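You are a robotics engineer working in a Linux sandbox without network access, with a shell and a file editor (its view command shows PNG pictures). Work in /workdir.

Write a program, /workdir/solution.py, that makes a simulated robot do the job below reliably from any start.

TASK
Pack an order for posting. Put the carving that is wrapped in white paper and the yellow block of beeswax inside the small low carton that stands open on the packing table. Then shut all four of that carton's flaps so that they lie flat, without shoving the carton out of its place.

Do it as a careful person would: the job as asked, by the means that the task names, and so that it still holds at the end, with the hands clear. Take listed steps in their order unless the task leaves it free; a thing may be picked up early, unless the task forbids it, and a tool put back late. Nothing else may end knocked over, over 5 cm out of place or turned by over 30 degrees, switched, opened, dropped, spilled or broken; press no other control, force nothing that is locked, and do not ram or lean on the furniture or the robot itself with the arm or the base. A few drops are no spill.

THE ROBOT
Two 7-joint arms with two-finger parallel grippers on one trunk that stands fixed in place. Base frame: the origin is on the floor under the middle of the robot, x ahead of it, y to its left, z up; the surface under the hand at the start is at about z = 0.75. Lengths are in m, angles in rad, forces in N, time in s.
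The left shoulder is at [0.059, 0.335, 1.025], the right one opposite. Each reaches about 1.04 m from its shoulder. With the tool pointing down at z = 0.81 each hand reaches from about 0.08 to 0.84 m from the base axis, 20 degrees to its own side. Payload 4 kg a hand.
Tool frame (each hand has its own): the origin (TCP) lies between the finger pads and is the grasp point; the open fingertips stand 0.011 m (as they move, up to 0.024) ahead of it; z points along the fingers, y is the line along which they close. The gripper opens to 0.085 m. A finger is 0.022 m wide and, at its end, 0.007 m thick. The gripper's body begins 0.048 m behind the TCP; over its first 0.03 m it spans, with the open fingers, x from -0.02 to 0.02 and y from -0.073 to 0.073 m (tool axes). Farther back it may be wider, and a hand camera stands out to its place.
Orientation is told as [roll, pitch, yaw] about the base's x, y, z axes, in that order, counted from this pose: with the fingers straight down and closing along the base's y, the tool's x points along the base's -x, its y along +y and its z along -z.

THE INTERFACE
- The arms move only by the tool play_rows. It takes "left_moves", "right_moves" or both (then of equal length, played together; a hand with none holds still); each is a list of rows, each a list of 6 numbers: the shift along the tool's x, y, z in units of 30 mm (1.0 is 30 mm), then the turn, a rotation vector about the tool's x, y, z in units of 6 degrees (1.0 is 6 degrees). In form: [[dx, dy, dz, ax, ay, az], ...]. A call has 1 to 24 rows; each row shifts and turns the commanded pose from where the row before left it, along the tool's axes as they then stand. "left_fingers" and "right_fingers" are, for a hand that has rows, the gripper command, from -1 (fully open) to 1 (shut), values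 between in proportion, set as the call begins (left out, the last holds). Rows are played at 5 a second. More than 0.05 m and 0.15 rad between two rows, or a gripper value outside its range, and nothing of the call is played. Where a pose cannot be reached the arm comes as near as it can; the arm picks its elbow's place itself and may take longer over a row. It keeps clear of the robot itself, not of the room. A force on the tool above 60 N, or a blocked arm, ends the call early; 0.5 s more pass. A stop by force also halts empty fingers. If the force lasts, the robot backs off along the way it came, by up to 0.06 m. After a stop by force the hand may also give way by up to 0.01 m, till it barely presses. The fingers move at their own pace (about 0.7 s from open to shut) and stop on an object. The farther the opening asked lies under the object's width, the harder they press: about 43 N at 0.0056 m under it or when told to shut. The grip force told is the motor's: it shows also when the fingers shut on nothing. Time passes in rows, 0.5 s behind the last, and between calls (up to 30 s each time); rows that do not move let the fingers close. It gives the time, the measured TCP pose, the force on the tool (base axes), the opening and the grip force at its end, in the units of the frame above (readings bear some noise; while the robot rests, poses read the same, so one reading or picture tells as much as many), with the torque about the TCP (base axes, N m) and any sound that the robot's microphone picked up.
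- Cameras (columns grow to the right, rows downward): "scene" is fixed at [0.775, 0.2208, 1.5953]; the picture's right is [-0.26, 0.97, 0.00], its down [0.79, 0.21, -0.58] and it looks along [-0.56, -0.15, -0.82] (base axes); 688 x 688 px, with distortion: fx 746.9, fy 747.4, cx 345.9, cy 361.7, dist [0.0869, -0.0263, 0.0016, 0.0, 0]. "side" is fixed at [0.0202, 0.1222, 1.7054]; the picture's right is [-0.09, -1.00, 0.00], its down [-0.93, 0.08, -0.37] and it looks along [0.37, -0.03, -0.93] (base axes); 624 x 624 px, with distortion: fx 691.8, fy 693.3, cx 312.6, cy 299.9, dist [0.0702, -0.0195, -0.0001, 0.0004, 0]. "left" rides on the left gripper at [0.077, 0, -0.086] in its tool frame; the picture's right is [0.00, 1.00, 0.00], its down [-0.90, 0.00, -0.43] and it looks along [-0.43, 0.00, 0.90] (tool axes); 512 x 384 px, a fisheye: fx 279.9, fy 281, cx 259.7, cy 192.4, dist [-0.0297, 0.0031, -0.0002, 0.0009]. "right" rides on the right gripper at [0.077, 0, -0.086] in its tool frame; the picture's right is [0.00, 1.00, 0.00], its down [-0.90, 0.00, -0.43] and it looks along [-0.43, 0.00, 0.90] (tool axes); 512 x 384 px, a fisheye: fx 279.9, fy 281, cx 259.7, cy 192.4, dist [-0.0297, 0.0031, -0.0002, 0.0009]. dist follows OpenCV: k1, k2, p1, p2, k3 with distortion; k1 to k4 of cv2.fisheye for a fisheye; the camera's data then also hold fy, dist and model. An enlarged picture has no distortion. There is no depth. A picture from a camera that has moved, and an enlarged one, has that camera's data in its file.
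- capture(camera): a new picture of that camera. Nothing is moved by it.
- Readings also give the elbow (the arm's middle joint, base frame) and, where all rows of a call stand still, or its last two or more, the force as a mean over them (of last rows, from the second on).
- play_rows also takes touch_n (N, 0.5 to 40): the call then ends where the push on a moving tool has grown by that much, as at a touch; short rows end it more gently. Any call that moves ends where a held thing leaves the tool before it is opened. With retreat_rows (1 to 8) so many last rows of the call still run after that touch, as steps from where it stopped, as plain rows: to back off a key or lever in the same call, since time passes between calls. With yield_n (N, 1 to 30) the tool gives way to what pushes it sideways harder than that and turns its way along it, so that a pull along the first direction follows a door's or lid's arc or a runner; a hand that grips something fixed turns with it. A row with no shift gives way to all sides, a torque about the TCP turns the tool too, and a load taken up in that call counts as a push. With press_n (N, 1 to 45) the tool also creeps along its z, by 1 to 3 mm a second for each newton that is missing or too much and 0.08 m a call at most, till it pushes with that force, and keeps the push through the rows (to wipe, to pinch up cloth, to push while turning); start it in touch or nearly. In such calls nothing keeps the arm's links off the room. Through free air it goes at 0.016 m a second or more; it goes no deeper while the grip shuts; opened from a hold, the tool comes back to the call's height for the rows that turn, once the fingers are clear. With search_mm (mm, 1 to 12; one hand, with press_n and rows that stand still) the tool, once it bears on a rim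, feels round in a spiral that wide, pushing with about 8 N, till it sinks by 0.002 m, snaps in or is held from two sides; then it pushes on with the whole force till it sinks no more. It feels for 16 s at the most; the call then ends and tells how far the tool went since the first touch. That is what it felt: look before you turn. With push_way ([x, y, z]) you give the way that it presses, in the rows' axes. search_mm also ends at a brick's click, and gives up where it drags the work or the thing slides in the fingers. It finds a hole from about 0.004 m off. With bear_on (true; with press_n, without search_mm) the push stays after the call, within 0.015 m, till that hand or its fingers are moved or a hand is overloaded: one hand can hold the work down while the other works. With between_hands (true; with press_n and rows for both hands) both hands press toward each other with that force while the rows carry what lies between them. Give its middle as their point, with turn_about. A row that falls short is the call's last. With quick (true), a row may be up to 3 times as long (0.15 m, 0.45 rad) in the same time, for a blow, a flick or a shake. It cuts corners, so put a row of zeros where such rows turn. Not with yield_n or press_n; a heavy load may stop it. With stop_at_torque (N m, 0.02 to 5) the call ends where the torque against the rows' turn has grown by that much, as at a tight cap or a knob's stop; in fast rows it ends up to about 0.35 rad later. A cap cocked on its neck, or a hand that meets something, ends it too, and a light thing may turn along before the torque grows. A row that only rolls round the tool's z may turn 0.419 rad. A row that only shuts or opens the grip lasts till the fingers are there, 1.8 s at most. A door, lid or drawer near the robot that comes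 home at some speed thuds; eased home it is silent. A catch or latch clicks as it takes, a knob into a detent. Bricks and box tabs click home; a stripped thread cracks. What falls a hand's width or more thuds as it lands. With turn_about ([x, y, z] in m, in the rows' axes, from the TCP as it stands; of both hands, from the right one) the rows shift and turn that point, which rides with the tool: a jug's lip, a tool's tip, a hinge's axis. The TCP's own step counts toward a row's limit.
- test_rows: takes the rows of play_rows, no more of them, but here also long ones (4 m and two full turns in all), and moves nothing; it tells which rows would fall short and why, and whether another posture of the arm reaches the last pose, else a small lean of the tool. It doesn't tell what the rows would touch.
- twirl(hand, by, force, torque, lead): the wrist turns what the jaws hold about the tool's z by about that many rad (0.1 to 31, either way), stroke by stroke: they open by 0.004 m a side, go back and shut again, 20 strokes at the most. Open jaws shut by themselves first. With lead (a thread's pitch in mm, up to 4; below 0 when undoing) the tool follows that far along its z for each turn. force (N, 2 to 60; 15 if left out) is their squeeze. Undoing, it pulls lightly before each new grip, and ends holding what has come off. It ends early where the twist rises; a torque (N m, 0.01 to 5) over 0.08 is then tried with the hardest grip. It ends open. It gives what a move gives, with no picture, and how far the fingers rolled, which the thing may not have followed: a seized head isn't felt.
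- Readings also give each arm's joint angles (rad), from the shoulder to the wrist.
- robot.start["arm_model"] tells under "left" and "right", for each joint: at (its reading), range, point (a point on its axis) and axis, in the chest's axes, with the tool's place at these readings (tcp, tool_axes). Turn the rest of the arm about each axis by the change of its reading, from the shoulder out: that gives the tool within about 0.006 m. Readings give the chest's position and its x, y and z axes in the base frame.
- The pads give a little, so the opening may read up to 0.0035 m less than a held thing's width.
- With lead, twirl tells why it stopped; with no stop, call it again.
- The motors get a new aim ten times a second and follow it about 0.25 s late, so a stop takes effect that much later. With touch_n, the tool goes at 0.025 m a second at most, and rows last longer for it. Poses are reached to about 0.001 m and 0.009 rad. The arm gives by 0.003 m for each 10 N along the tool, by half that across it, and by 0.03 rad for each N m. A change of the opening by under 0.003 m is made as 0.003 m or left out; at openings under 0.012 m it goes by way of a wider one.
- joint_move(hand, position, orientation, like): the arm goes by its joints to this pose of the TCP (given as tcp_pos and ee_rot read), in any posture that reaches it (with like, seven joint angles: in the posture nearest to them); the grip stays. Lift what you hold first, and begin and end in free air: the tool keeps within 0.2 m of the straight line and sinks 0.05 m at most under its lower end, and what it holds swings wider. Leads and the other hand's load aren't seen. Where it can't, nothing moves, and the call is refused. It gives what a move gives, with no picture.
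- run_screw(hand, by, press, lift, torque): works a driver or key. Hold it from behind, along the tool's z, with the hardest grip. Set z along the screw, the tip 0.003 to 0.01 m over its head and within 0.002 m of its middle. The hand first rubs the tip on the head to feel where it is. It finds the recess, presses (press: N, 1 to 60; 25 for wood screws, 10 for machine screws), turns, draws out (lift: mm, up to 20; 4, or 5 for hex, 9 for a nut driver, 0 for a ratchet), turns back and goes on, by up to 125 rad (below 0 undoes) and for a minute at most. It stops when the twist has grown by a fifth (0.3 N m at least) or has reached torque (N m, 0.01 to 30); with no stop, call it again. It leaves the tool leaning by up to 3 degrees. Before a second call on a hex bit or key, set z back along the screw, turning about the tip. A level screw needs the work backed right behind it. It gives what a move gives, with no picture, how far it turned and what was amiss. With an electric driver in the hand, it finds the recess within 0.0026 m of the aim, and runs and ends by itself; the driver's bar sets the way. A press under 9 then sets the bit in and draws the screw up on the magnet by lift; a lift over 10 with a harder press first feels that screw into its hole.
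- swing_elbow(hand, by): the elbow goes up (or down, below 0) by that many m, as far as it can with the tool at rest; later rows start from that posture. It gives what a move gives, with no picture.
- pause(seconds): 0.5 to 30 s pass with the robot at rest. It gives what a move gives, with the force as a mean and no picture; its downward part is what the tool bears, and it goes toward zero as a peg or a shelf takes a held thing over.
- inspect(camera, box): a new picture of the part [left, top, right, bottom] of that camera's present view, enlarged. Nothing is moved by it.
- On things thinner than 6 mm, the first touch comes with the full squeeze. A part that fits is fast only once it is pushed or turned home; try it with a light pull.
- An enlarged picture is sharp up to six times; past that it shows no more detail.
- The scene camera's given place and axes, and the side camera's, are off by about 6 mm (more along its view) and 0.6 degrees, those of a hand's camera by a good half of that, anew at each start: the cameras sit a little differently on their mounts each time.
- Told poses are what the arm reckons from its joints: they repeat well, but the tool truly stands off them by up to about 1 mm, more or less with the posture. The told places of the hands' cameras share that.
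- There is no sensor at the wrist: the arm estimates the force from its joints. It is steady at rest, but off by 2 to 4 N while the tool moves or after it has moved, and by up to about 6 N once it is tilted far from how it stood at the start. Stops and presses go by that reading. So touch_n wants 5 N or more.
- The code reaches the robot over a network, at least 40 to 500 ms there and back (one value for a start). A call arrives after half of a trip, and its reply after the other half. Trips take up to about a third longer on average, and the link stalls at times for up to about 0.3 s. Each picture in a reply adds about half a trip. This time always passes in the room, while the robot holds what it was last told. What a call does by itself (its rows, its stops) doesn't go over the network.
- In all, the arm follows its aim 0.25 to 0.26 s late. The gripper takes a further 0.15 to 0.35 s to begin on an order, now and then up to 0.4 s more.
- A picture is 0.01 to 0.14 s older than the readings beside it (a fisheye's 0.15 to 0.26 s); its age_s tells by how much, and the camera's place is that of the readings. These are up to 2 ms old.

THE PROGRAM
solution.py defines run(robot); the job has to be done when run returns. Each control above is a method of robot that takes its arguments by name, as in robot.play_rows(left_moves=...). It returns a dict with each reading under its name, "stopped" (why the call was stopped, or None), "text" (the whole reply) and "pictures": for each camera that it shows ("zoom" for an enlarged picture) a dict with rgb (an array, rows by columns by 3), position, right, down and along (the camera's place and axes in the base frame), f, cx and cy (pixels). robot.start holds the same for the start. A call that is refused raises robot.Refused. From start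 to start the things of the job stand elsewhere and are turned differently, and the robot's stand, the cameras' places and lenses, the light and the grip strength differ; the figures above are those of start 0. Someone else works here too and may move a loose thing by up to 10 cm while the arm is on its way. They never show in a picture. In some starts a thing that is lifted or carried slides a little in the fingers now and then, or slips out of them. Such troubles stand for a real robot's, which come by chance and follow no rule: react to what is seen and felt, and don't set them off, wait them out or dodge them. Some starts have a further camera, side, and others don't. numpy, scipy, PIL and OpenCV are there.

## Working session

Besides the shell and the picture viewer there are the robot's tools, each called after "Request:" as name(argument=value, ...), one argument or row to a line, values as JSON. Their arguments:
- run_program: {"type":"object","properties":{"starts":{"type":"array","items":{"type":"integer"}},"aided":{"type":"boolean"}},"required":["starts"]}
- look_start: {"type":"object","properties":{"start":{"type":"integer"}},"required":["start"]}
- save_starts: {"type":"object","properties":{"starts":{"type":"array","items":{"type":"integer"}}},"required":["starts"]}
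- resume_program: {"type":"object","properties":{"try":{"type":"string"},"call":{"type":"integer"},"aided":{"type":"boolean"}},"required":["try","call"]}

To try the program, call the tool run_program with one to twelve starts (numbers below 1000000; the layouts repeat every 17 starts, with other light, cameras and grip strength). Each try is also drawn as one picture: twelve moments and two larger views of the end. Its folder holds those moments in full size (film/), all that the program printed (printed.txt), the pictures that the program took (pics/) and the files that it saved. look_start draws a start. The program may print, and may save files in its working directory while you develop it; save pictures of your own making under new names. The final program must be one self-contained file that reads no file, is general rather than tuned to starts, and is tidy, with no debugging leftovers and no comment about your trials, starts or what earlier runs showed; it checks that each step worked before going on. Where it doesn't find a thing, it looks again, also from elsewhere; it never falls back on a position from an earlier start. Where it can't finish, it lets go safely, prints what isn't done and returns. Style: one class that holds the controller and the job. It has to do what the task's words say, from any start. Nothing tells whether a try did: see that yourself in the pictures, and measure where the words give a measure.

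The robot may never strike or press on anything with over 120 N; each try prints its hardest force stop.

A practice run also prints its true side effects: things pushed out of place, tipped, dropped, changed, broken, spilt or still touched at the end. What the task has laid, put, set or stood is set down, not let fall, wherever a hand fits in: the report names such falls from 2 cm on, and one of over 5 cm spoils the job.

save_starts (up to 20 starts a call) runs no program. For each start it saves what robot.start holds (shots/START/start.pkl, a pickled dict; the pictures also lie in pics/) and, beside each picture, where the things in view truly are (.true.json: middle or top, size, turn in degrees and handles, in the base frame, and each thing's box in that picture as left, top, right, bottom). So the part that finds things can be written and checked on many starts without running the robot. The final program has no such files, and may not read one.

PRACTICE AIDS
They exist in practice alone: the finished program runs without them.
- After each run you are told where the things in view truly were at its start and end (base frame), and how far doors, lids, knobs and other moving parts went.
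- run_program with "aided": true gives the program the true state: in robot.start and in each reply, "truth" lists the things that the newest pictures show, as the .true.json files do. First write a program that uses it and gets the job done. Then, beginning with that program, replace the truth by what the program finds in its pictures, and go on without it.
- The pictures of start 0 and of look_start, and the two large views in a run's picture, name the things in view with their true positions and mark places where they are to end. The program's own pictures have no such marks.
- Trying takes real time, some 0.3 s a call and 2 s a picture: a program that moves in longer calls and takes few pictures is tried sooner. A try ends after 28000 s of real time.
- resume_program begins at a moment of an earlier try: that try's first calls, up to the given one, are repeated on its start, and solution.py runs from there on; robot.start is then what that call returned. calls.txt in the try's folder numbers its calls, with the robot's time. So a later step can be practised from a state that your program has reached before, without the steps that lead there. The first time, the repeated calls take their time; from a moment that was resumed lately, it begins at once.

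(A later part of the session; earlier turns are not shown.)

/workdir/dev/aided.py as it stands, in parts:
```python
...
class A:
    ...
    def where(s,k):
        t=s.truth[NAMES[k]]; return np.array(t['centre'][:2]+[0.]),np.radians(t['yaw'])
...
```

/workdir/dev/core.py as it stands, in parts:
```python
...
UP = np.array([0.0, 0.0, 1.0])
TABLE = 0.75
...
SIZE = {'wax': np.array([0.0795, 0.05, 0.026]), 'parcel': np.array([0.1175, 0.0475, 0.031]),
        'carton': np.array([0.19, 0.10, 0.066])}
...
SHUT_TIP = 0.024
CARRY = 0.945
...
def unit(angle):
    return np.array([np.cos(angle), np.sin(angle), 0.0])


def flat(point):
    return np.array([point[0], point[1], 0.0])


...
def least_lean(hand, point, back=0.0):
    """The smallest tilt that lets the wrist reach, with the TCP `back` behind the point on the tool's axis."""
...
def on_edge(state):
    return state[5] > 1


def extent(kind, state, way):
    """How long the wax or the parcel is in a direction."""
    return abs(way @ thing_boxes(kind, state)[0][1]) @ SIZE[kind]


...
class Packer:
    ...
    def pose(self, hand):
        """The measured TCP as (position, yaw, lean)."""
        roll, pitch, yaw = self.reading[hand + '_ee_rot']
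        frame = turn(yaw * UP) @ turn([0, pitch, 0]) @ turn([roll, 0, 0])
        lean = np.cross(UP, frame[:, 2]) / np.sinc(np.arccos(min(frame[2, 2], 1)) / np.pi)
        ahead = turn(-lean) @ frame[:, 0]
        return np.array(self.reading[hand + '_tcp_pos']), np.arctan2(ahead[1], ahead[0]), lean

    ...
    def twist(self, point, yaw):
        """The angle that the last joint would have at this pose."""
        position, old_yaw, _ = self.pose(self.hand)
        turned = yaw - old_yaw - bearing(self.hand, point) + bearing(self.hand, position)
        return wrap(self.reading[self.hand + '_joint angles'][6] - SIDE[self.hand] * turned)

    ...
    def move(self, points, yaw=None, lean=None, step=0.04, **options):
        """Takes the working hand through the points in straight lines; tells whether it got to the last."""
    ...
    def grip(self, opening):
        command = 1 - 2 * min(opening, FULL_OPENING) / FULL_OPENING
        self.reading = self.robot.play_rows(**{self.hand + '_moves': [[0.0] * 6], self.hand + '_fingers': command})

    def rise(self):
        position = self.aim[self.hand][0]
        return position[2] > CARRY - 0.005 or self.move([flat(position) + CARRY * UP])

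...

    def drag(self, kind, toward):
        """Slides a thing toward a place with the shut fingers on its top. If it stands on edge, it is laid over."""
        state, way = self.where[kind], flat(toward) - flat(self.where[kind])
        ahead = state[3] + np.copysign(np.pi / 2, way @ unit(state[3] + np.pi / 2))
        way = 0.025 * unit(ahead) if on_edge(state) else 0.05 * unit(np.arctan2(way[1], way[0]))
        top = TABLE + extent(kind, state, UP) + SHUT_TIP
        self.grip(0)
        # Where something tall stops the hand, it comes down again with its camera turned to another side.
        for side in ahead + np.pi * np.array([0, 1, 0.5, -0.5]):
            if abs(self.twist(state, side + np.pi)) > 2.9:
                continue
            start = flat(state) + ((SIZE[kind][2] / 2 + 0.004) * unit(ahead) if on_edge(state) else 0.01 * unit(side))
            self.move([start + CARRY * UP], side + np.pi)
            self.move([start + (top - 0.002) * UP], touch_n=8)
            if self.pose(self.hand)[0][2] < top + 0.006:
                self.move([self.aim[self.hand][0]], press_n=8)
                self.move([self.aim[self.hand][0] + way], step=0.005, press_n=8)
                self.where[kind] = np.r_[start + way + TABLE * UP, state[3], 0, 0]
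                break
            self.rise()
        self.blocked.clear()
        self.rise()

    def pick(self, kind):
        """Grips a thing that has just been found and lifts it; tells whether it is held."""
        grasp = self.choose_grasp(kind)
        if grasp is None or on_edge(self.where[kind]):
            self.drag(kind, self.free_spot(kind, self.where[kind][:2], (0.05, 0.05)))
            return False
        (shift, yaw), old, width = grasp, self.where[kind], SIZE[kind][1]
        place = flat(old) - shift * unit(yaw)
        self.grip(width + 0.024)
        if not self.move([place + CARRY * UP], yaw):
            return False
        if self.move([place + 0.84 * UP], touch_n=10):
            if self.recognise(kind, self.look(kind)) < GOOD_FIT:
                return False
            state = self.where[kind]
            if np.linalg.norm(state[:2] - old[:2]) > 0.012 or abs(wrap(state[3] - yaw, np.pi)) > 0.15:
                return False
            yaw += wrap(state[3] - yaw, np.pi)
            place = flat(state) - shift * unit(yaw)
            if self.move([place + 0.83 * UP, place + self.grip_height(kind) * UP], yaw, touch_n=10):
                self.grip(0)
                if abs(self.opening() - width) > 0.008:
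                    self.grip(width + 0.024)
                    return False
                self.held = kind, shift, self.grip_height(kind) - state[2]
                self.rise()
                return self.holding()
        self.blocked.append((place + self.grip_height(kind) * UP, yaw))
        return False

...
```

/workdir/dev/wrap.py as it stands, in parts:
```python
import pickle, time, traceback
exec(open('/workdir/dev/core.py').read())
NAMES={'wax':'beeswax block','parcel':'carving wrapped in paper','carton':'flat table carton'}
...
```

Request:
run_program(
  starts=[0,4,6,13],
  aided=true,
)

```text
start 0: the program ran to its end; ended at 349 s after 156 calls; force stops 0; side effects: none; picture: runs/024_start0/film.png
truly, at the start (base frame, m): carving wrapped in paper middle [0.299, -0.065, 0.766], turned 88.0 degrees; flat table carton top [0.425, 0.07, 0.753], turned -3.0 degrees; beeswax block middle [0.438, 0.402, 0.762], turned 38.0 degrees; flat table carton first short flap middle [0.322, 0.075, 0.841], turned to 110.0 degrees (shut 0.0, open 110.0); flat table carton second short flap middle [0.528, 0.065, 0.841], turned to 110.0 degrees (shut 0.0, open 110.0); flat table carton front long flap middle [0.422, 0.012, 0.846], turned to 110.0 degrees (shut 0.0, open 110.0); flat table carton back long flap middle [0.428, 0.128, 0.846], turned to 110.0 degrees (shut 0.0, open 110.0); tall table carton first short flap middle [0.62, 0.287, 0.894], turned to -0.0 degrees (shut 0.0, open 110.0); tall table carton back long flap middle [0.613, 0.341, 0.899], turned to -0.0 degrees (shut 0.0, open 110.0); tall table carton front long flap middle [0.669, 0.311, 0.899], turned to -0.0 degrees (shut 0.0, open 110.0); tall table carton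 second short flap middle [0.662, 0.365, 0.894], turned to -0.0 degrees (shut 0.0, open 110.0); tall table carton middle [0.641, 0.326, 0.821], turned 61.0 degrees; flat table carton middle [0.425, 0.07, 0.783], turned -3.0 degrees; dark red pen middle [0.627, 0.113, 0.757], turned 78.0 degrees
truly, at the end (base frame, m): carving wrapped in paper middle [0.299, -0.065, 0.766], turned 88.0 degrees; flat table carton top [0.425, 0.07, 0.753], turned -3.0 degrees; beeswax block middle [0.398, 0.072, 0.766], turned -93.0 degrees; flat table carton first short flap middle [0.322, 0.075, 0.841], turned to 110.0 degrees (shut 0.0, open 110.0); flat table carton second short flap middle [0.528, 0.065, 0.841], turned to 110.0 degrees (shut 0.0, open 110.0); flat table carton front long flap middle [0.422, 0.012, 0.846], turned to 110.0 degrees (shut 0.0, open 110.0); flat table carton back long flap middle [0.428, 0.128, 0.846], turned to 110.0 degrees (shut 0.0, open 110.0); tall table carton back long flap middle [0.623, 0.336, 0.899], turned to -0.0 degrees (shut 0.0, open 110.0); tall table carton first short flap middle [0.63, 0.281, 0.894], turned to -0.0 degrees (shut 0.0, open 110.0); tall table carton front long flap middle [0.68, 0.305, 0.899], turned to -0.0 degrees (shut 0.0, open 110.0); tall table carton middle [0.651, 0.321, 0.821], turned 62.0 degrees; pale pink wrapping sheet middle [0.704, -0.461, 0.764], its own corners [[0.769, -0.585, 0.764], [0.795, -0.357, 0.776], [0.638, -0.338, 0.781], [0.613, -0.565, 0.75]], 100% lying open; pale pink wrapping sheet middle [0.682, -0.43, 0.755], its own corners [[0.803, -0.499, 0.751], [0.793, -0.343, 0.763], [0.562, -0.361, 0.758], [0.572, -0.515, 0.756]], 100% lying open
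truly, parts that move: flat table carton first short flap turns from 0 (shut) to 110 (open) degrees: 110 at the start, 110 to 110 on the way, 110 at the end; flat table carton second short flap turns from 0 (shut) to 110 (open) degrees: 110 at the start, 110 to 110 on the way, 110 at the end; flat table carton front long flap turns from 0 (shut) to 110 (open) degrees: 110 at the start, 110 to 110 on the way, 110 at the end; flat table carton back long flap turns from 0 (shut) to 110 (open) degrees: 110 at the start, 110 to 110 on the way, 110 at the end; tall table carton first short flap turns from 0 (shut) to 110 (open) degrees: -0 at the start, -0 to -0 on the way, -0 at the end; tall table carton back long flap turns from 0 (shut) to 110 (open) degrees: -0 at the start, -0 to -0 on the way, -0 at the end; tall table carton front long flap turns from 0 (shut) to 110 (open) degrees: -0 at the start, -0 to -0 on the way, -0 at the end; tall table carton second short flap turns from 0 (shut) to 110 (open) degrees: -0 at the start, -0 to -0 on the way, -0 at the end
The beeswax and the carving are in the carton, and its four flaps are shut.

start 4: the program ran to its end; ended at 443 s after 179 calls; force stops 0; side effects: none; picture: runs/024_start4/film.png
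truly, at the start (base frame, m): carving wrapped in paper middle [0.447, -0.455, 0.766], turned -9.0 degrees; flat table carton top [0.418, 0.026, 0.753], turned 8.0 degrees; beeswax block middle [0.498, 0.187, 0.762], turned 156.0 degrees; flat table carton first short flap middle [0.316, 0.013, 0.841], turned to 110.0 degrees (shut 0.0, open 110.0); flat table carton second short flap middle [0.52, 0.04, 0.841], turned to 110.0 degrees (shut 0.0, open 110.0); flat table carton front long flap middle [0.426, -0.032, 0.846], turned to 110.0 degrees (shut 0.0, open 110.0); flat table carton back long flap middle [0.41, 0.084, 0.846], turned to 110.0 degrees (shut 0.0, open 110.0); tall table carton first short flap middle [0.67, 0.237, 0.894], turned to -0.0 degrees (shut 0.0, open 110.0); tall table carton back long flap middle [0.663, 0.292, 0.899], turned to -0.0 degrees (shut 0.0, open 110.0); flat table carton middle [0.418, 0.026, 0.783], turned 8.0 degrees; tall table carton front long flap middle [0.719, 0.261, 0.899], turned to -0.0 degrees (shut 0.0, open 110.0); tall table carton second short flap middle [0.712, 0.316, 0.894], turned to -0.0 degrees (shut 0.0, open 110.0); tall table carton middle [0.691, 0.276, 0.821], turned 62.0 degrees
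truly, at the end (base frame, m): carving wrapped in paper middle [0.447, -0.455, 0.766], turned -9.0 degrees; flat table carton top [0.418, 0.026, 0.753], turned 8.0 degrees; beeswax block middle [0.392, 0.024, 0.766], turned 98.0 degrees; flat table carton first short flap middle [0.316, 0.013, 0.841], turned to 110.0 degrees (shut 0.0, open 110.0); flat table carton second short flap middle [0.52, 0.04, 0.841], turned to 110.0 degrees (shut 0.0, open 110.0); flat table carton front long flap middle [0.426, -0.032, 0.846], turned to 110.0 degrees (shut 0.0, open 110.0); flat table carton back long flap middle [0.41, 0.084, 0.846], turned to 110.0 degrees (shut 0.0, open 110.0); tall table carton back long flap middle [0.664, 0.3, 0.9], turned to 1.1 degrees (shut 0.0, open 110.0); tall table carton second short flap middle [0.713, 0.325, 0.894], turned to -0.0 degrees (shut 0.0, open 110.0); tall table carton first short flap middle [0.672, 0.245, 0.894], turned to -0.0 degrees (shut 0.0, open 110.0)
truly, parts that move: flat table carton first short flap turns from 0 (shut) to 110 (open) degrees: 110 at the start, 110 to 110 on the way, 110 at the end; flat table carton second short flap turns from 0 (shut) to 110 (open) degrees: 110 at the start, 110 to 110 on the way, 110 at the end; flat table carton front long flap turns from 0 (shut) to 110 (open) degrees: 110 at the start, 110 to 110 on the way, 110 at the end; flat table carton back long flap turns from 0 (shut) to 110 (open) degrees: 110 at the start, 110 to 110 on the way, 110 at the end; tall table carton first short flap turns from 0 (shut) to 110 (open) degrees: -0 at the start, -0 to -0 on the way, -0 at the end; tall table carton back long flap turns from 0 (shut) to 110 (open) degrees: -0 at the start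, -0 to 1.2 on the way, 1.1 at the end; tall table carton front long flap turns from 0 (shut) to 110 (open) degrees: -0 at the start, -0 to 0.2 on the way, -0 at the end; tall table carton second short flap turns from 0 (shut) to 110 (open) degrees: -0 at the start, -0 to -0 on the way, -0 at the end
The beeswax and the carving are in the carton, and its four flaps are shut.

start 6: the program ran to its end; ended at 312 s after 137 calls; force stops 0; side effects: none; picture: runs/024_start6/film.png
truly, at the start (base frame, m): carving wrapped in paper middle [0.452, -0.187, 0.766], turned -96.0 degrees; flat table carton top [0.433, 0.053, 0.753], turned -73.0 degrees; beeswax block middle [0.523, 0.226, 0.762], turned -85.0 degrees; flat table carton first short flap middle [0.403, 0.152, 0.841], turned to 110.0 degrees (shut 0.0, open 110.0); flat table carton second short flap middle [0.463, -0.046, 0.841], turned to 110.0 degrees (shut 0.0, open 110.0); flat table carton front long flap middle [0.377, 0.036, 0.846], turned to 110.0 degrees (shut 0.0, open 110.0); flat table carton back long flap middle [0.489, 0.07, 0.846], turned to 110.0 degrees (shut 0.0, open 110.0); tall table carton first short flap middle [0.67, 0.287, 0.894], turned to -0.0 degrees (shut 0.0, open 110.0); tall table carton back long flap middle [0.663, 0.341, 0.899], turned to -0.0 degrees (shut 0.0, open 110.0); tall table carton front long flap middle [0.719, 0.311, 0.899], turned to -0.0 degrees (shut 0.0, open 110.0); tall table carton second short flap middle [0.712, 0.365, 0.894], turned to -0.0 degrees (shut 0.0, open 110.0); tall table carton middle [0.691, 0.326, 0.821], turned 61.0 degrees; flat table carton middle [0.433, 0.053, 0.783], turned -73.0 degrees; dark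 red pen middle [0.677, 0.113, 0.757], turned 78.0 degrees
truly, at the end (base frame, m): carving wrapped in paper middle [0.452, -0.187, 0.766], turned -96.0 degrees; flat table carton top [0.433, 0.053, 0.753], turned -73.0 degrees; beeswax block middle [0.424, 0.078, 0.766], turned 17.0 degrees; flat table carton first short flap middle [0.403, 0.152, 0.841], turned to 110.0 degrees (shut 0.0, open 110.0); flat table carton second short flap middle [0.463, -0.046, 0.841], turned to 110.0 degrees (shut 0.0, open 110.0); flat table carton front long flap middle [0.377, 0.036, 0.846], turned to 110.0 degrees (shut 0.0, open 110.0); flat table carton back long flap middle [0.489, 0.07, 0.846], turned to 110.0 degrees (shut 0.0, open 110.0); tall table carton back long flap middle [0.667, 0.351, 0.9], turned to 0.7 degrees (shut 0.0, open 110.0); tall table carton first short flap middle [0.673, 0.296, 0.894], turned to -0.0 degrees (shut 0.0, open 110.0); tall table carton front long flap middle [0.723, 0.319, 0.899], turned to -0.0 degrees (shut 0.0, open 110.0)
truly, parts that move: flat table carton first short flap turns from 0 (shut) to 110 (open) degrees: 110 at the start, 110 to 110 on the way, 110 at the end; flat table carton second short flap turns from 0 (shut) to 110 (open) degrees: 110 at the start, 110 to 110 on the way, 110 at the end; flat table carton front long flap turns from 0 (shut) to 110 (open) degrees: 110 at the start, 110 to 110 on the way, 110 at the end; flat table carton back long flap turns from 0 (shut) to 110 (open) degrees: 110 at the start, 110 to 110 on the way, 110 at the end; tall table carton first short flap turns from 0 (shut) to 110 (open) degrees: -0 at the start, -0 to -0 on the way, -0 at the end; tall table carton back long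 flap turns from 0 (shut) to 110 (open) degrees: -0 at the start, -0 to 0.7 on the way, 0.7 at the end; tall table carton front long flap turns from 0 (shut) to 110 (open) degrees: -0 at the start, -0 to 0.1 on the way, -0 at the end; tall table carton second short flap turns from 0 (shut) to 110 (open) degrees: -0 at the start, -0 to -0 on the way, -0 at the end
The beeswax and the carving are in the carton, and its four flaps are shut.

start 13: the program ran to its end; ended at 507 s after 181 calls; force stops 0; side effects: none; picture: runs/024_start13/film.png
truly, at the start (base frame, m): carving wrapped in paper middle [0.534, -0.461, 0.766], turned -124.0 degrees; flat table carton top [0.554, -0.144, 0.753], turned 90.0 degrees; beeswax block middle [0.591, 0.366, 0.762], turned -61.0 degrees; flat table carton first short flap middle [0.554, -0.247, 0.841], turned to 110.0 degrees (shut 0.0, open 110.0); flat table carton second short flap middle [0.554, -0.041, 0.841], turned to 110.0 degrees (shut 0.0, open 110.0); flat table carton front long flap middle [0.612, -0.144, 0.846], turned to 110.0 degrees (shut 0.0, open 110.0); flat table carton back long flap middle [0.496, -0.144, 0.846], turned to 110.0 degrees (shut 0.0, open 110.0); flat table carton middle [0.554, -0.144, 0.783], turned 90.0 degrees; tall table carton first short flap middle [0.72, 0.287, 0.894], turned to -0.0 degrees (shut 0.0, open 110.0); tall table carton back long flap middle [0.713, 0.342, 0.899], turned to -0.0 degrees (shut 0.0, open 110.0); tall table carton front long flap middle [0.769, 0.311, 0.899], turned to -0.0 degrees (shut 0.0, open 110.0); dark red pen middle [0.727, 0.113, 0.757], turned 78.0 degrees; tall table carton second short flap middle [0.762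, 0.366, 0.894], turned to -0.0 degrees (shut 0.0, open 110.0); tall table carton middle [0.741, 0.326, 0.821], turned 62.0 degrees
truly, at the end (base frame, m): carving wrapped in paper middle [0.534, -0.461, 0.766], turned -124.0 degrees; flat table carton top [0.554, -0.144, 0.753], turned 90.0 degrees; beeswax block middle [0.554, -0.118, 0.766], turned 0.0 degrees; flat table carton first short flap middle [0.554, -0.247, 0.841], turned to 110.0 degrees (shut 0.0, open 110.0); flat table carton second short flap middle [0.554, -0.041, 0.841], turned to 110.0 degrees (shut 0.0, open 110.0); flat table carton front long flap middle [0.612, -0.144, 0.846], turned to 110.0 degrees (shut 0.0, open 110.0); flat table carton back long flap middle [0.496, -0.144, 0.846], turned to 110.0 degrees (shut 0.0, open 110.0); tall table carton back long flap middle [0.723, 0.336, 0.899], turned to -0.0 degrees (shut 0.0, open 110.0)
truly, parts that move: flat table carton first short flap turns from 0 (shut) to 110 (open) degrees: 110 at the start, 110 to 110 on the way, 110 at the end; flat table carton second short flap turns from 0 (shut) to 110 (open) degrees: 110 at the start, 110 to 110 on the way, 110 at the end; flat table carton front long flap turns from 0 (shut) to 110 (open) degrees: 110 at the start, 110 to 110 on the way, 110 at the end; flat table carton back long flap turns from 0 (shut) to 110 (open) degrees: 110 at the start, 110 to 110 on the way, 110 at the end; tall table carton first short flap turns from 0 (shut) to 110 (open) degrees: -0 at the start, -0 to -0 on the way, -0 at the end; tall table carton back long flap turns from 0 (shut) to 110 (open) degrees: -0 at the start, -0 to -0 on the way, -0 at the end; tall table carton front long flap turns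 from 0 (shut) to 110 (open) degrees: -0 at the start, -0 to 0.5 on the way, -0 at the end; tall table carton second short flap turns from 0 (shut) to 110 (open) degrees: -0 at the start, -0 to -0 on the way, -0 at the end
The beeswax and the carving are in the carton, and its four flaps are shut.
```

```bash
cd /workdir; for s in 0 4 6 13; do echo "== $s"; sed -n '/====/,$p' runs/024_start$s/notes.txt | grep -E "====|MOVE|drag|pick" | sed 's/np.float64//g; s/stopped in row . (left hand): the force/T/' | cut -c1-125; done; grep -m1 -o "stopped in row.*" runs/024_start0/calls.txt | head -2
```

```text
== 0
==== fresh {'wax': ([0.56, 0.377, 0.762], 62.0, 0), 'parcel': ([0.299, -0.065, 0.766], 88.0, 0), 'carton': ([0.425, 0.07, 0.7
 52 119.8   MOVE short [0.557, 0.375, 0.84] [ 0.5 -0.2 74.2] T  [0.4, -0.8, 2.4] 
 52 119.8  pick ['wax'] left -> False None w 0.0749 q [-0.18, 0.572, -0.14, 1.524, 0.087, 1.045, -1.077]
 76 166.4   MOVE short [0.558, 0.375, 0.84] [ 1.   0.2 72.8] T  [0.6, 0.1, 1.6] 
 76 166.4  pick ['wax'] left -> False None w 0.0749 q [-0.616, 0.759, -0.929, 1.508, 0.632, 1.185, 1.641]
 84 186.2    MOVE short [0.549, 0.379, 0.798] [ 0.7 -0.3 18.7] T  [1.4, 0.0, 1.6] 
 87 199.6    MOVE short [0.566, 0.37, 0.798] [ 0.4 -0.1 18. ] T  [1.1, -0.7, 1.8] 
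 90 208.5    MOVE short [0.553, 0.366, 0.798] [ 0.4  0.3 77. ] T  [1.0, -0.6, 0.0] 
 93 219.5    MOVE short [0.562, 0.383, 0.798] [ 0.2  0.1 75.5] T  [0.3, 0.7, 0.0] 
 94 220.8   drag ['wax'] left -> None to [0.511, 0.357] now [0.557, 0.375]
 94 220.8  pick ['wax'] left -> False None w 0.0 q [-0.187, 0.555, -0.134, 1.442, 0.08, 1.154, -1.04]
115 261.1   MOVE short [0.558, 0.377, 0.84] [ 3.3 -1.4 73.5] T  [-0.1, -0.3, 0.2] 
115 261.1  pick ['wax'] left -> False None w 0.0752 q [-0.215, 0.578, -0.19, 1.522, 0.113, 1.033, -1.093]
125 278.7   MOVE short [0.559, 0.376, 0.84] [ 0.9 -0.3 71.2] T  [2.1, -0.9, 0.0] 
125 278.7  pick ['wax'] left -> False None w 0.0749 q [-0.614, 0.766, -0.929, 1.503, 0.635, 1.187, 1.635]
136 304.8    MOVE short [0.503, 0.363, 0.945] [-1.3 -1.6 -4.7] None [1.0, -0.2, -0.7] ([0.112, 0.428, 0.264, 1.681, -0.126, 1
136 304.8   drag ['wax'] left -> None to [0.512, 0.357] now [0.502, 0.362]
136 304.8  pick ['wax'] left -> False None w 0.0 q [0.112, 0.428, 0.264, 1.681, -0.126, 1.056, -2.459]
147 328.4  pick ['wax'] left -> True ('wax', (0.0), (0.026000000000000023)) w 0.0502 q [-0.11, 0.44, -0.065, 1.634, 0.031, 1.
== 4
==== fresh {'wax': ([0.649, 0.175, 0.762], 142.0, 0), 'parcel': ([0.447, -0.455, 0.766], -9.0, 0), 'carton': ([0.418, 0.026, 
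 40 102.0   MOVE short [0.652, 0.172, 0.84] [ 3.3 -1.3 56.3] T  [-1.9, -0.7, 3.3] 
 40 102.0  pick ['wax'] left -> False None w 0.0796 q [0.033, 0.904, -0.546, 1.044, 0.452, 1.283, 0.127]
 48 120.9    MOVE short [0.645, 0.164, 0.798] [-0.1  0.  20. ] T  [-1.4, -1.4, 3.1] 
 51 134.8    MOVE short [0.657, 0.18, 0.798] [ 0.4 -0.1 19.9] T  [-1.4, -2.0, 1.8] 
 54 144.3    MOVE short [0.659, 0.166, 0.798] [-0.5 -0.4 66.8] T  [-1.5, -1.6, -1.2] 
 55 145.8   drag ['wax'] left -> None to [0.605, 0.154] now [0.651, 0.172]
 55 145.8  pick ['wax'] left -> False None w 0.0 q [0.086, 0.878, -0.475, 0.897, 0.365, 1.433, 0.175]
 62 157.3   MOVE short [0.65, 0.172, 0.84] [ 1.1  1.  75.5] T  [-0.9, -0.9, 4.4] 
 62 157.3  pick ['wax'] left -> False None w 0.0748 q [0.066, 0.871, -0.463, 1.014, 0.367, 1.326, 0.155]
 70 175.9    MOVE short [0.644, 0.164, 0.798] [ 0.6  0.  20. ] T  [-1.5, -0.6, 2.7] 
 73 189.6    MOVE short [0.656, 0.18, 0.798] [-0.1 -0.2 20.1] T  [-2.4, -1.6, 0.6] 
 76 199.3    MOVE short [0.658, 0.166, 0.798] [-0.3 -0.4 64.9] T  [-1.5, -0.8, -0.6] 
 77 200.8   drag ['wax'] left -> None to [0.604, 0.154] now [0.65, 0.172]
 77 200.8  pick ['wax'] left -> False None w 0.0 q [0.112, 0.873, -0.401, 0.888, 0.304, 1.435, 0.208]
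 84 212.3   MOVE short [0.65, 0.172, 0.84] [ 0.7  0.4 73.8] T  [-2.9, -1.7, 3.3] 
 84 212.3  pick ['wax'] left -> False None w 0.0748 q [0.101, 0.862, -0.379, 1.012, 0.302, 1.318, 0.188]
 92 230.9    MOVE short [0.644, 0.164, 0.798] [ 0.5  0.2 20.2] T  [1.2, -0.3, 0.6] 
 95 244.8    MOVE short [0.656, 0.18, 0.798] [ 0.6 -0.7 19.1] T  [-1.9, -0.6, 0.6] 
 98 254.6    MOVE short [0.658, 0.166, 0.798] [-0.1 -0.5 63.3] T  [-2.5, -0.4, -0.8] 
 99 256.1   drag ['wax'] left -> None to [0.604, 0.154] now [0.65, 0.172]
 99 256.1  pick ['wax'] left -> False None w 0.0 q [0.127, 0.866, -0.353, 0.888, 0.264, 1.429, 0.23]
106 267.9   MOVE short [0.65, 0.172, 0.84] [ 0.8  0.9 70.8] T  [-2.3, -1.5, 3.8] 
106 267.9  pick ['wax'] left -> False None w 0.0745 q [0.117, 0.85, -0.333, 1.031, 0.265, 1.292, 0.209]
114 283.8   MOVE short [0.637, 0.181, 0.84] [ 0.5 -0.6 71.3] T  [-2.4, -2.9, 2.9] 
114 283.8  pick ['wax'] left -> False None w 0.0741 q [0.421, 0.798, 0.353, 1.122, -0.257, 1.258, -2.601]
122 304.6    MOVE short [0.644, 0.164, 0.798] [ 0.7  0.2 14.9] T  [-2.8, -1.3, 2.6] 
125 318.4    MOVE short [0.656, 0.18, 0.798] [ 1.   0.  19.8] T  [-0.6, -0.9, 0.7] 
128 328.6    MOVE short [0.658, 0.166, 0.798] [-0.5 -1.6 57.1] T  [-0.9, -2.5, -1.0] 
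131 340.6    MOVE short [0.642, 0.178, 0.798] [ 0.3 -0.7 60.2] T  [-1.5, -1.2, -0.5] 
132 342.1   drag ['wax'] left -> None to [0.604, 0.154] now [0.65, 0.172]
132 342.1  pick ['wax'] left -> False None w 0.0 q [0.433, 0.794, 0.419, 1.028, -0.305, 1.377, -2.58]
139 355.9   MOVE short [0.65, 0.172, 0.84] [-0.2 -1.5 65.8] T  [-0.7, -4.1, 3.2] 
139 355.9  pick ['wax'] left -> False None w 0.0745 q [0.161, 0.846, -0.236, 1.035, 0.187, 1.278, 0.257]
147 371.9   MOVE short [0.65, 0.172, 0.84] [ 0.7  0.4 70.6] T  [0.4, -2.2, 2.3] 
147 371.9  pick ['wax'] left -> False None w 0.0745 q [0.454, 0.845, 0.438, 1.047, -0.33, 1.309, -2.583]
158 399.1    MOVE short [0.601, 0.146, 0.945] [-2.8 -0.4 -5.1] None [0.2, -0.8, -1.1] ([0.047, 0.777, -0.583, 1.166, 0.407, 1
158 399.1   drag ['wax'] left -> None to [0.604, 0.154] now [0.598, 0.146]
158 399.1  pick ['wax'] left -> False None w 0.0 q [0.047, 0.777, -0.583, 1.166, 0.407, 1.318, 1.602]
170 423.6  pick ['wax'] left -> True ('wax', (0.0), (0.026000000000000023)) w 0.05 q [0.209, 0.716, -0.202, 1.155, 0.141, 1.2
== 6
==== fresh {'wax': ([0.635, 0.233, 0.762], -29.0, 0), 'parcel': ([0.452, -0.187, 0.766], -96.0, 0), 'carton': ([0.433, 0.053,
 40  96.9   MOVE short [0.633, 0.233, 0.84] [ 0.9  2.5 73.5] T  [-1.8, -1.3, 1.0] 
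 40  96.9  pick ['wax'] left -> False None w 0.0745 q [-0.072, 0.803, -0.501, 1.175, 0.389, 1.248, 0.073]
 48 113.9    MOVE short [0.628, 0.224, 0.798] [ 0.5 -0.6 18.7] T  [-0.3, -1.0, -0.2] 
 51 127.2    MOVE short [0.638, 0.242, 0.798] [ 0.9  0.8 19.4] T  [1.0, -0.7, 1.8] 
 54 136.0    MOVE short [0.642, 0.228, 0.798] [-0.5 -0.3 69.1] T  [-0.1, -2.5, -0.3] 
 55 137.2   drag ['wax'] left -> None to [0.587, 0.215] now [0.633, 0.233]
 55 137.2  pick ['wax'] left -> False None w 0.0 q [-0.04, 0.794, -0.461, 1.063, 0.323, 1.349, 0.143]
 62 147.2   MOVE short [0.633, 0.232, 0.84] [ 0.2  0.1 73.9] T  [-0.5, -2.0, -1.3] 
 62 147.2  pick ['wax'] left -> False None w 0.0742 q [-0.051, 0.796, -0.456, 1.171, 0.342, 1.243, 0.103]
 70 164.3    MOVE short [0.628, 0.224, 0.798] [ 0.5 -0.5 14.1] T  [0.2, -2.5, 1.2] 
 73 177.8    MOVE short [0.638, 0.241, 0.798] [ 0.2  0.2 18.6] T  [-1.3, -1.1, 0.9] 
 76 187.0    MOVE short [0.642, 0.228, 0.798] [ 0.8 -0.9 62. ] T  [-1.4, -0.8, -0.6] 
 77 188.4   drag ['wax'] left -> None to [0.587, 0.219] now [0.633, 0.233]
 77 188.4  pick ['wax'] left -> False None w 0.0 q [-0.014, 0.787, -0.407, 1.061, 0.288, 1.344, 0.154]
 84 198.4   MOVE short [0.633, 0.232, 0.84] [ 0.7  0.5 69.7] T  [-2.2, -1.4, 2.9] 
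 84 198.4  pick ['wax'] left -> False None w 0.0749 q [-0.026, 0.792, -0.401, 1.173, 0.304, 1.23, 0.138]
 92 215.7    MOVE short [0.628, 0.223, 0.798] [-0.4  0.5 11.4] T  [-0.9, -0.3, 0.3] 
 95 229.1    MOVE short [0.638, 0.241, 0.798] [ 0.5 -0.1 18.6] T  [-1.3, -2.2, 0.7] 
 98 238.7    MOVE short [0.642, 0.227, 0.798] [-0.2 -1.1 56.3] T  [-3.0, -1.9, -0.8] 
 99 240.0   drag ['wax'] left -> None to [0.587, 0.214] now [0.633, 0.232]
 99 240.0  pick ['wax'] left -> False None w 0.0 q [0.002, 0.782, -0.367, 1.063, 0.253, 1.34, 0.169]
106 250.6   MOVE short [0.633, 0.232, 0.84] [ 0.2 -1.2 64.2] T  [-1.7, -1.4, 1.0] 
106 250.6  pick ['wax'] left -> False None w 0.0742 q [0.009, 0.784, -0.337, 1.19, 0.265, 1.203, 0.154]
117 273.9    MOVE short [0.583, 0.208, 0.945] [-2.3  0.6 -4.7] None [-0.5, -1.7, 0.0] ([-0.141, 0.728, -0.698, 1.312, 0.463, 
117 273.9   drag ['wax'] left -> None to [0.586, 0.218] now [0.58, 0.209]
117 273.9  pick ['wax'] left -> False None w 0.0 q [-0.141, 0.728, -0.698, 1.312, 0.463, 1.271, 1.497]
128 293.2  pick ['wax'] left -> True ('wax', (0.0), (0.026000000000000023)) w 0.05 q [0.035, 0.653, -0.311, 1.293, 0.199, 1.2
== 13
==== fresh {'wax': ([0.655, 0.367, 0.762], 62.0, 0), 'parcel': ([0.534, -0.461, 0.766], -124.0, 0), 'carton': ([0.554, -0.144
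 42 111.8   MOVE short [0.653, 0.365, 0.84] [ 3.  -2.2 73.3] T  [-1.7, 2.2, 0.9] 
 42 111.8  pick ['wax'] left -> False None w 0.0751 q [0.01, 0.773, 0.147, 1.134, -0.115, 1.222, -0.935]
 50 133.4   MOVE short [0.654, 0.366, 0.84] [ 0.8 -1.2 74. ] T  [-0.7, 1.7, 3.6] 
 50 133.4  pick ['wax'] left -> False None w 0.0751 q [-0.297, 0.841, -0.525, 1.105, 0.403, 1.283, 1.881]
 58 156.5    MOVE short [0.645, 0.37, 0.798] [ 0.1 -0.2 19.3] T  [0.7, 2.1, 2.3] 
 61 170.3    MOVE short [0.663, 0.361, 0.798] [ 0.6 -0.4 17.3] T  [-0.6, 1.8, 2.3] 
 64 179.5    MOVE short [0.649, 0.357, 0.798] [ 0.1 -0.3 77. ] T  [0.5, 1.2, -0.4] 
 67 190.7    MOVE short [0.659, 0.374, 0.798] [ 0.5  0.4 75.4] T  [-1.1, 1.3, 3.4] 
 68 192.1   drag ['wax'] left -> None to [0.608, 0.348] now [0.654, 0.366]
 68 192.1  pick ['wax'] left -> False None w 0.0 q [0.016, 0.784, 0.211, 1.014, -0.152, 1.365, -0.906]
 75 208.7   MOVE short [0.654, 0.365, 0.84] [ 1.1 -0.3 75. ] T  [0.2, 1.1, -0.1] 
 75 208.7  pick ['wax'] left -> False None w 0.0748 q [0.042, 0.78, 0.216, 1.121, -0.161, 1.25, -0.897]
 83 231.1   MOVE short [0.654, 0.366, 0.84] [ 2.  -1.8 54.4] T  [-0.1, -0.6, 6.1] 
 83 231.1  pick ['wax'] left -> False None w 0.0792 q [-0.278, 0.846, -0.463, 1.138, 0.358, 1.22, 1.904]
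 91 254.9    MOVE short [0.645, 0.37, 0.798] [-0.8  0.6 19.6] T  [-1.5, 2.4, 2.9] 
 94 268.9    MOVE short [0.662, 0.361, 0.798] [ 1.5 -0.3 17.6] T  [0.1, 0.2, 0.7] 
 97 278.1    MOVE short [0.649, 0.357, 0.798] [ 0.1 -0.  76.6] T  [0.1, 1.9, 1.5] 
100 289.2    MOVE short [0.658, 0.374, 0.798] [ 0.3 -0.4 75.1] T  [-1.4, 0.1, 0.5] 
101 290.6   drag ['wax'] left -> None to [0.608, 0.347] now [0.654, 0.365]
101 290.6  pick ['wax'] left -> False None w 0.0 q [0.033, 0.778, 0.246, 1.026, -0.178, 1.36, -0.888]
108 307.3   MOVE short [0.654, 0.365, 0.84] [ 3.1 -1.4 70.5] T  [-0.7, 2.8, 3.3] 
108 307.3  pick ['wax'] left -> False None w 0.0757 q [0.054, 0.782, 0.239, 1.136, -0.187, 1.225, -0.892]
116 329.2   MOVE short [0.654, 0.366, 0.84] [ 0.2 -0.9 73.9] T  [-1.2, 1.2, 1.8] 
116 329.2  pick ['wax'] left -> False None w 0.0751 q [-0.269, 0.822, -0.449, 1.117, 0.34, 1.258, 1.909]
124 352.1    MOVE short [0.645, 0.369, 0.798] [ 1.   0.5 18.9] T  [-0.9, 2.8, 2.0] 
127 365.8    MOVE short [0.662, 0.36, 0.798] [ 0.3 -0.2 18.1] T  [-2.4, 1.1, 1.3] 
130 375.2    MOVE short [0.649, 0.356, 0.798] [-0.8  0.6 75.3] T  [-1.3, 2.7, 1.0] 
133 386.4    MOVE short [0.658, 0.373, 0.798] [ 0.1  0.4 74.5] T  [0.6, 0.4, 1.1] 
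134 387.7   drag ['wax'] left -> None to [0.607, 0.347] now [0.653, 0.365]
134 387.7  pick ['wax'] left -> False None w 0.0 q [0.038, 0.778, 0.25, 1.03, -0.175, 1.358, -0.885]
141 404.5   MOVE short [0.654, 0.366, 0.84] [ 1.   0.2 71.7] T  [0.1, 0.5, 0.8] 
141 404.5  pick ['wax'] left -> False None w 0.0745 q [0.054, 0.782, 0.246, 1.133, -0.183, 1.236, -0.897]
149 426.0   MOVE short [0.654, 0.366, 0.84] [ 0.9  1.5 69.5] T  [0.0, 0.5, 2.6] 
149 426.0  pick ['wax'] left -> False None w 0.0745 q [-0.269, 0.834, -0.445, 1.103, 0.339, 1.269, 1.923]
160 455.1    MOVE short [0.6, 0.352, 0.945] [-1.3 -1.  -4.2] None [1.4, 0.8, 2.6] ([0.302, 0.679, 0.625, 1.33, -0.393, 1.258,
160 455.1   drag ['wax'] left -> None to [0.608, 0.347] now [0.599, 0.351]
160 455.1  pick ['wax'] left -> False None w 0.0 q [0.302, 0.679, 0.625, 1.33, -0.393, 1.258, -2.313]
172 485.1  pick ['wax'] left -> True ('wax', (0.0), (0.026000000000000023)) w 0.0499 q [0.115, 0.658, 0.274, 1.264, -0.173, 1
```

```bash
cd /workdir; python3 - <<'E'
s=open('dev/core.py').read()
def rep(a,b):
    global s
    assert s.count(a)==1,a
    s=s.replace(a,b)
a=s.index('    def drag(self, kind, toward):'); b=s.index('    def pick(self, kind):')
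s=s[:a]+'''    def drag(self, kind, toward):
        """Slides a thing toward a place with the shut fingers on its top. If it stands on edge, it is laid over."""
        state, way = self.where[kind], flat(toward) - flat(self.where[kind])
        ahead = state[3] + np.copysign(np.pi / 2, way @ unit(state[3] + np.pi / 2))
        way = 0.025 * unit(ahead) if on_edge(state) else 0.05 * unit(np.arctan2(way[1], way[0]))
        top = TABLE + extent(kind, state, UP) + SHUT_TIP
        self.grip(0)
        # Beside something tall, the hand leans toward its camera and tries that on one side after the other.
        for side in ahead + np.pi * np.array([0, 1, 0.5, -0.5]):
            if abs(self.twist(state, side + np.pi)) > 2.9:
                continue
            start = flat(state) + ((SIZE[kind][2] / 2 + 0.004) * unit(ahead) if on_edge(state) else 0.012 * unit(side))
            lean = 0.2 * np.cross(UP, unit(side)) if self.blocked else least_lean(self.hand, start + top * UP)
            self.move([start + CARRY * UP], side + np.pi, lean)
            self.move([start + (top - 0.002) * UP], lean=lean, touch_n=8)
            if self.pose(self.hand)[0][2] < top + 0.008:
                self.move([self.aim[self.hand][0]], lean=lean, press_n=8)
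                self.move([self.aim[self.hand][0] + way], lean=lean, step=0.005, press_n=8)
                self.where[kind] = np.r_[start + way + TABLE * UP, state[3], 0, 0]
                break
            self.move([start + CARRY * UP], lean=lean)
        self.blocked.clear()
        self.rise()

'''+s[b:]
open('dev/core.py','w').write(s)
E
awk 'length>120' dev/core.py; grep -n "" runs/024_start{0,4,6,13}/notes.txt | grep -A1 "====" | cut -c1-70
```

```text
runs/024_start0/notes.txt:15:==== fresh {'wax': ([0.56, 0.377, 0.762],
runs/024_start0/notes.txt:16: 46 108.0   recognise ['carton'] left -> 
--
runs/024_start4/notes.txt:9:==== fresh {'wax': ([0.649, 0.175, 0.762],
runs/024_start4/notes.txt:10: 35  91.6   recognise ['carton'] left -> 
--
runs/024_start6/notes.txt:9:==== fresh {'wax': ([0.635, 0.233, 0.762],
runs/024_start6/notes.txt:10: 35  88.6   recognise ['carton'] left -> 
--
runs/024_start13/notes.txt:9:==== fresh {'wax': ([0.655, 0.367, 0.762]
runs/024_start13/notes.txt:10: 36  98.8   recognise ['carton'] left ->
```

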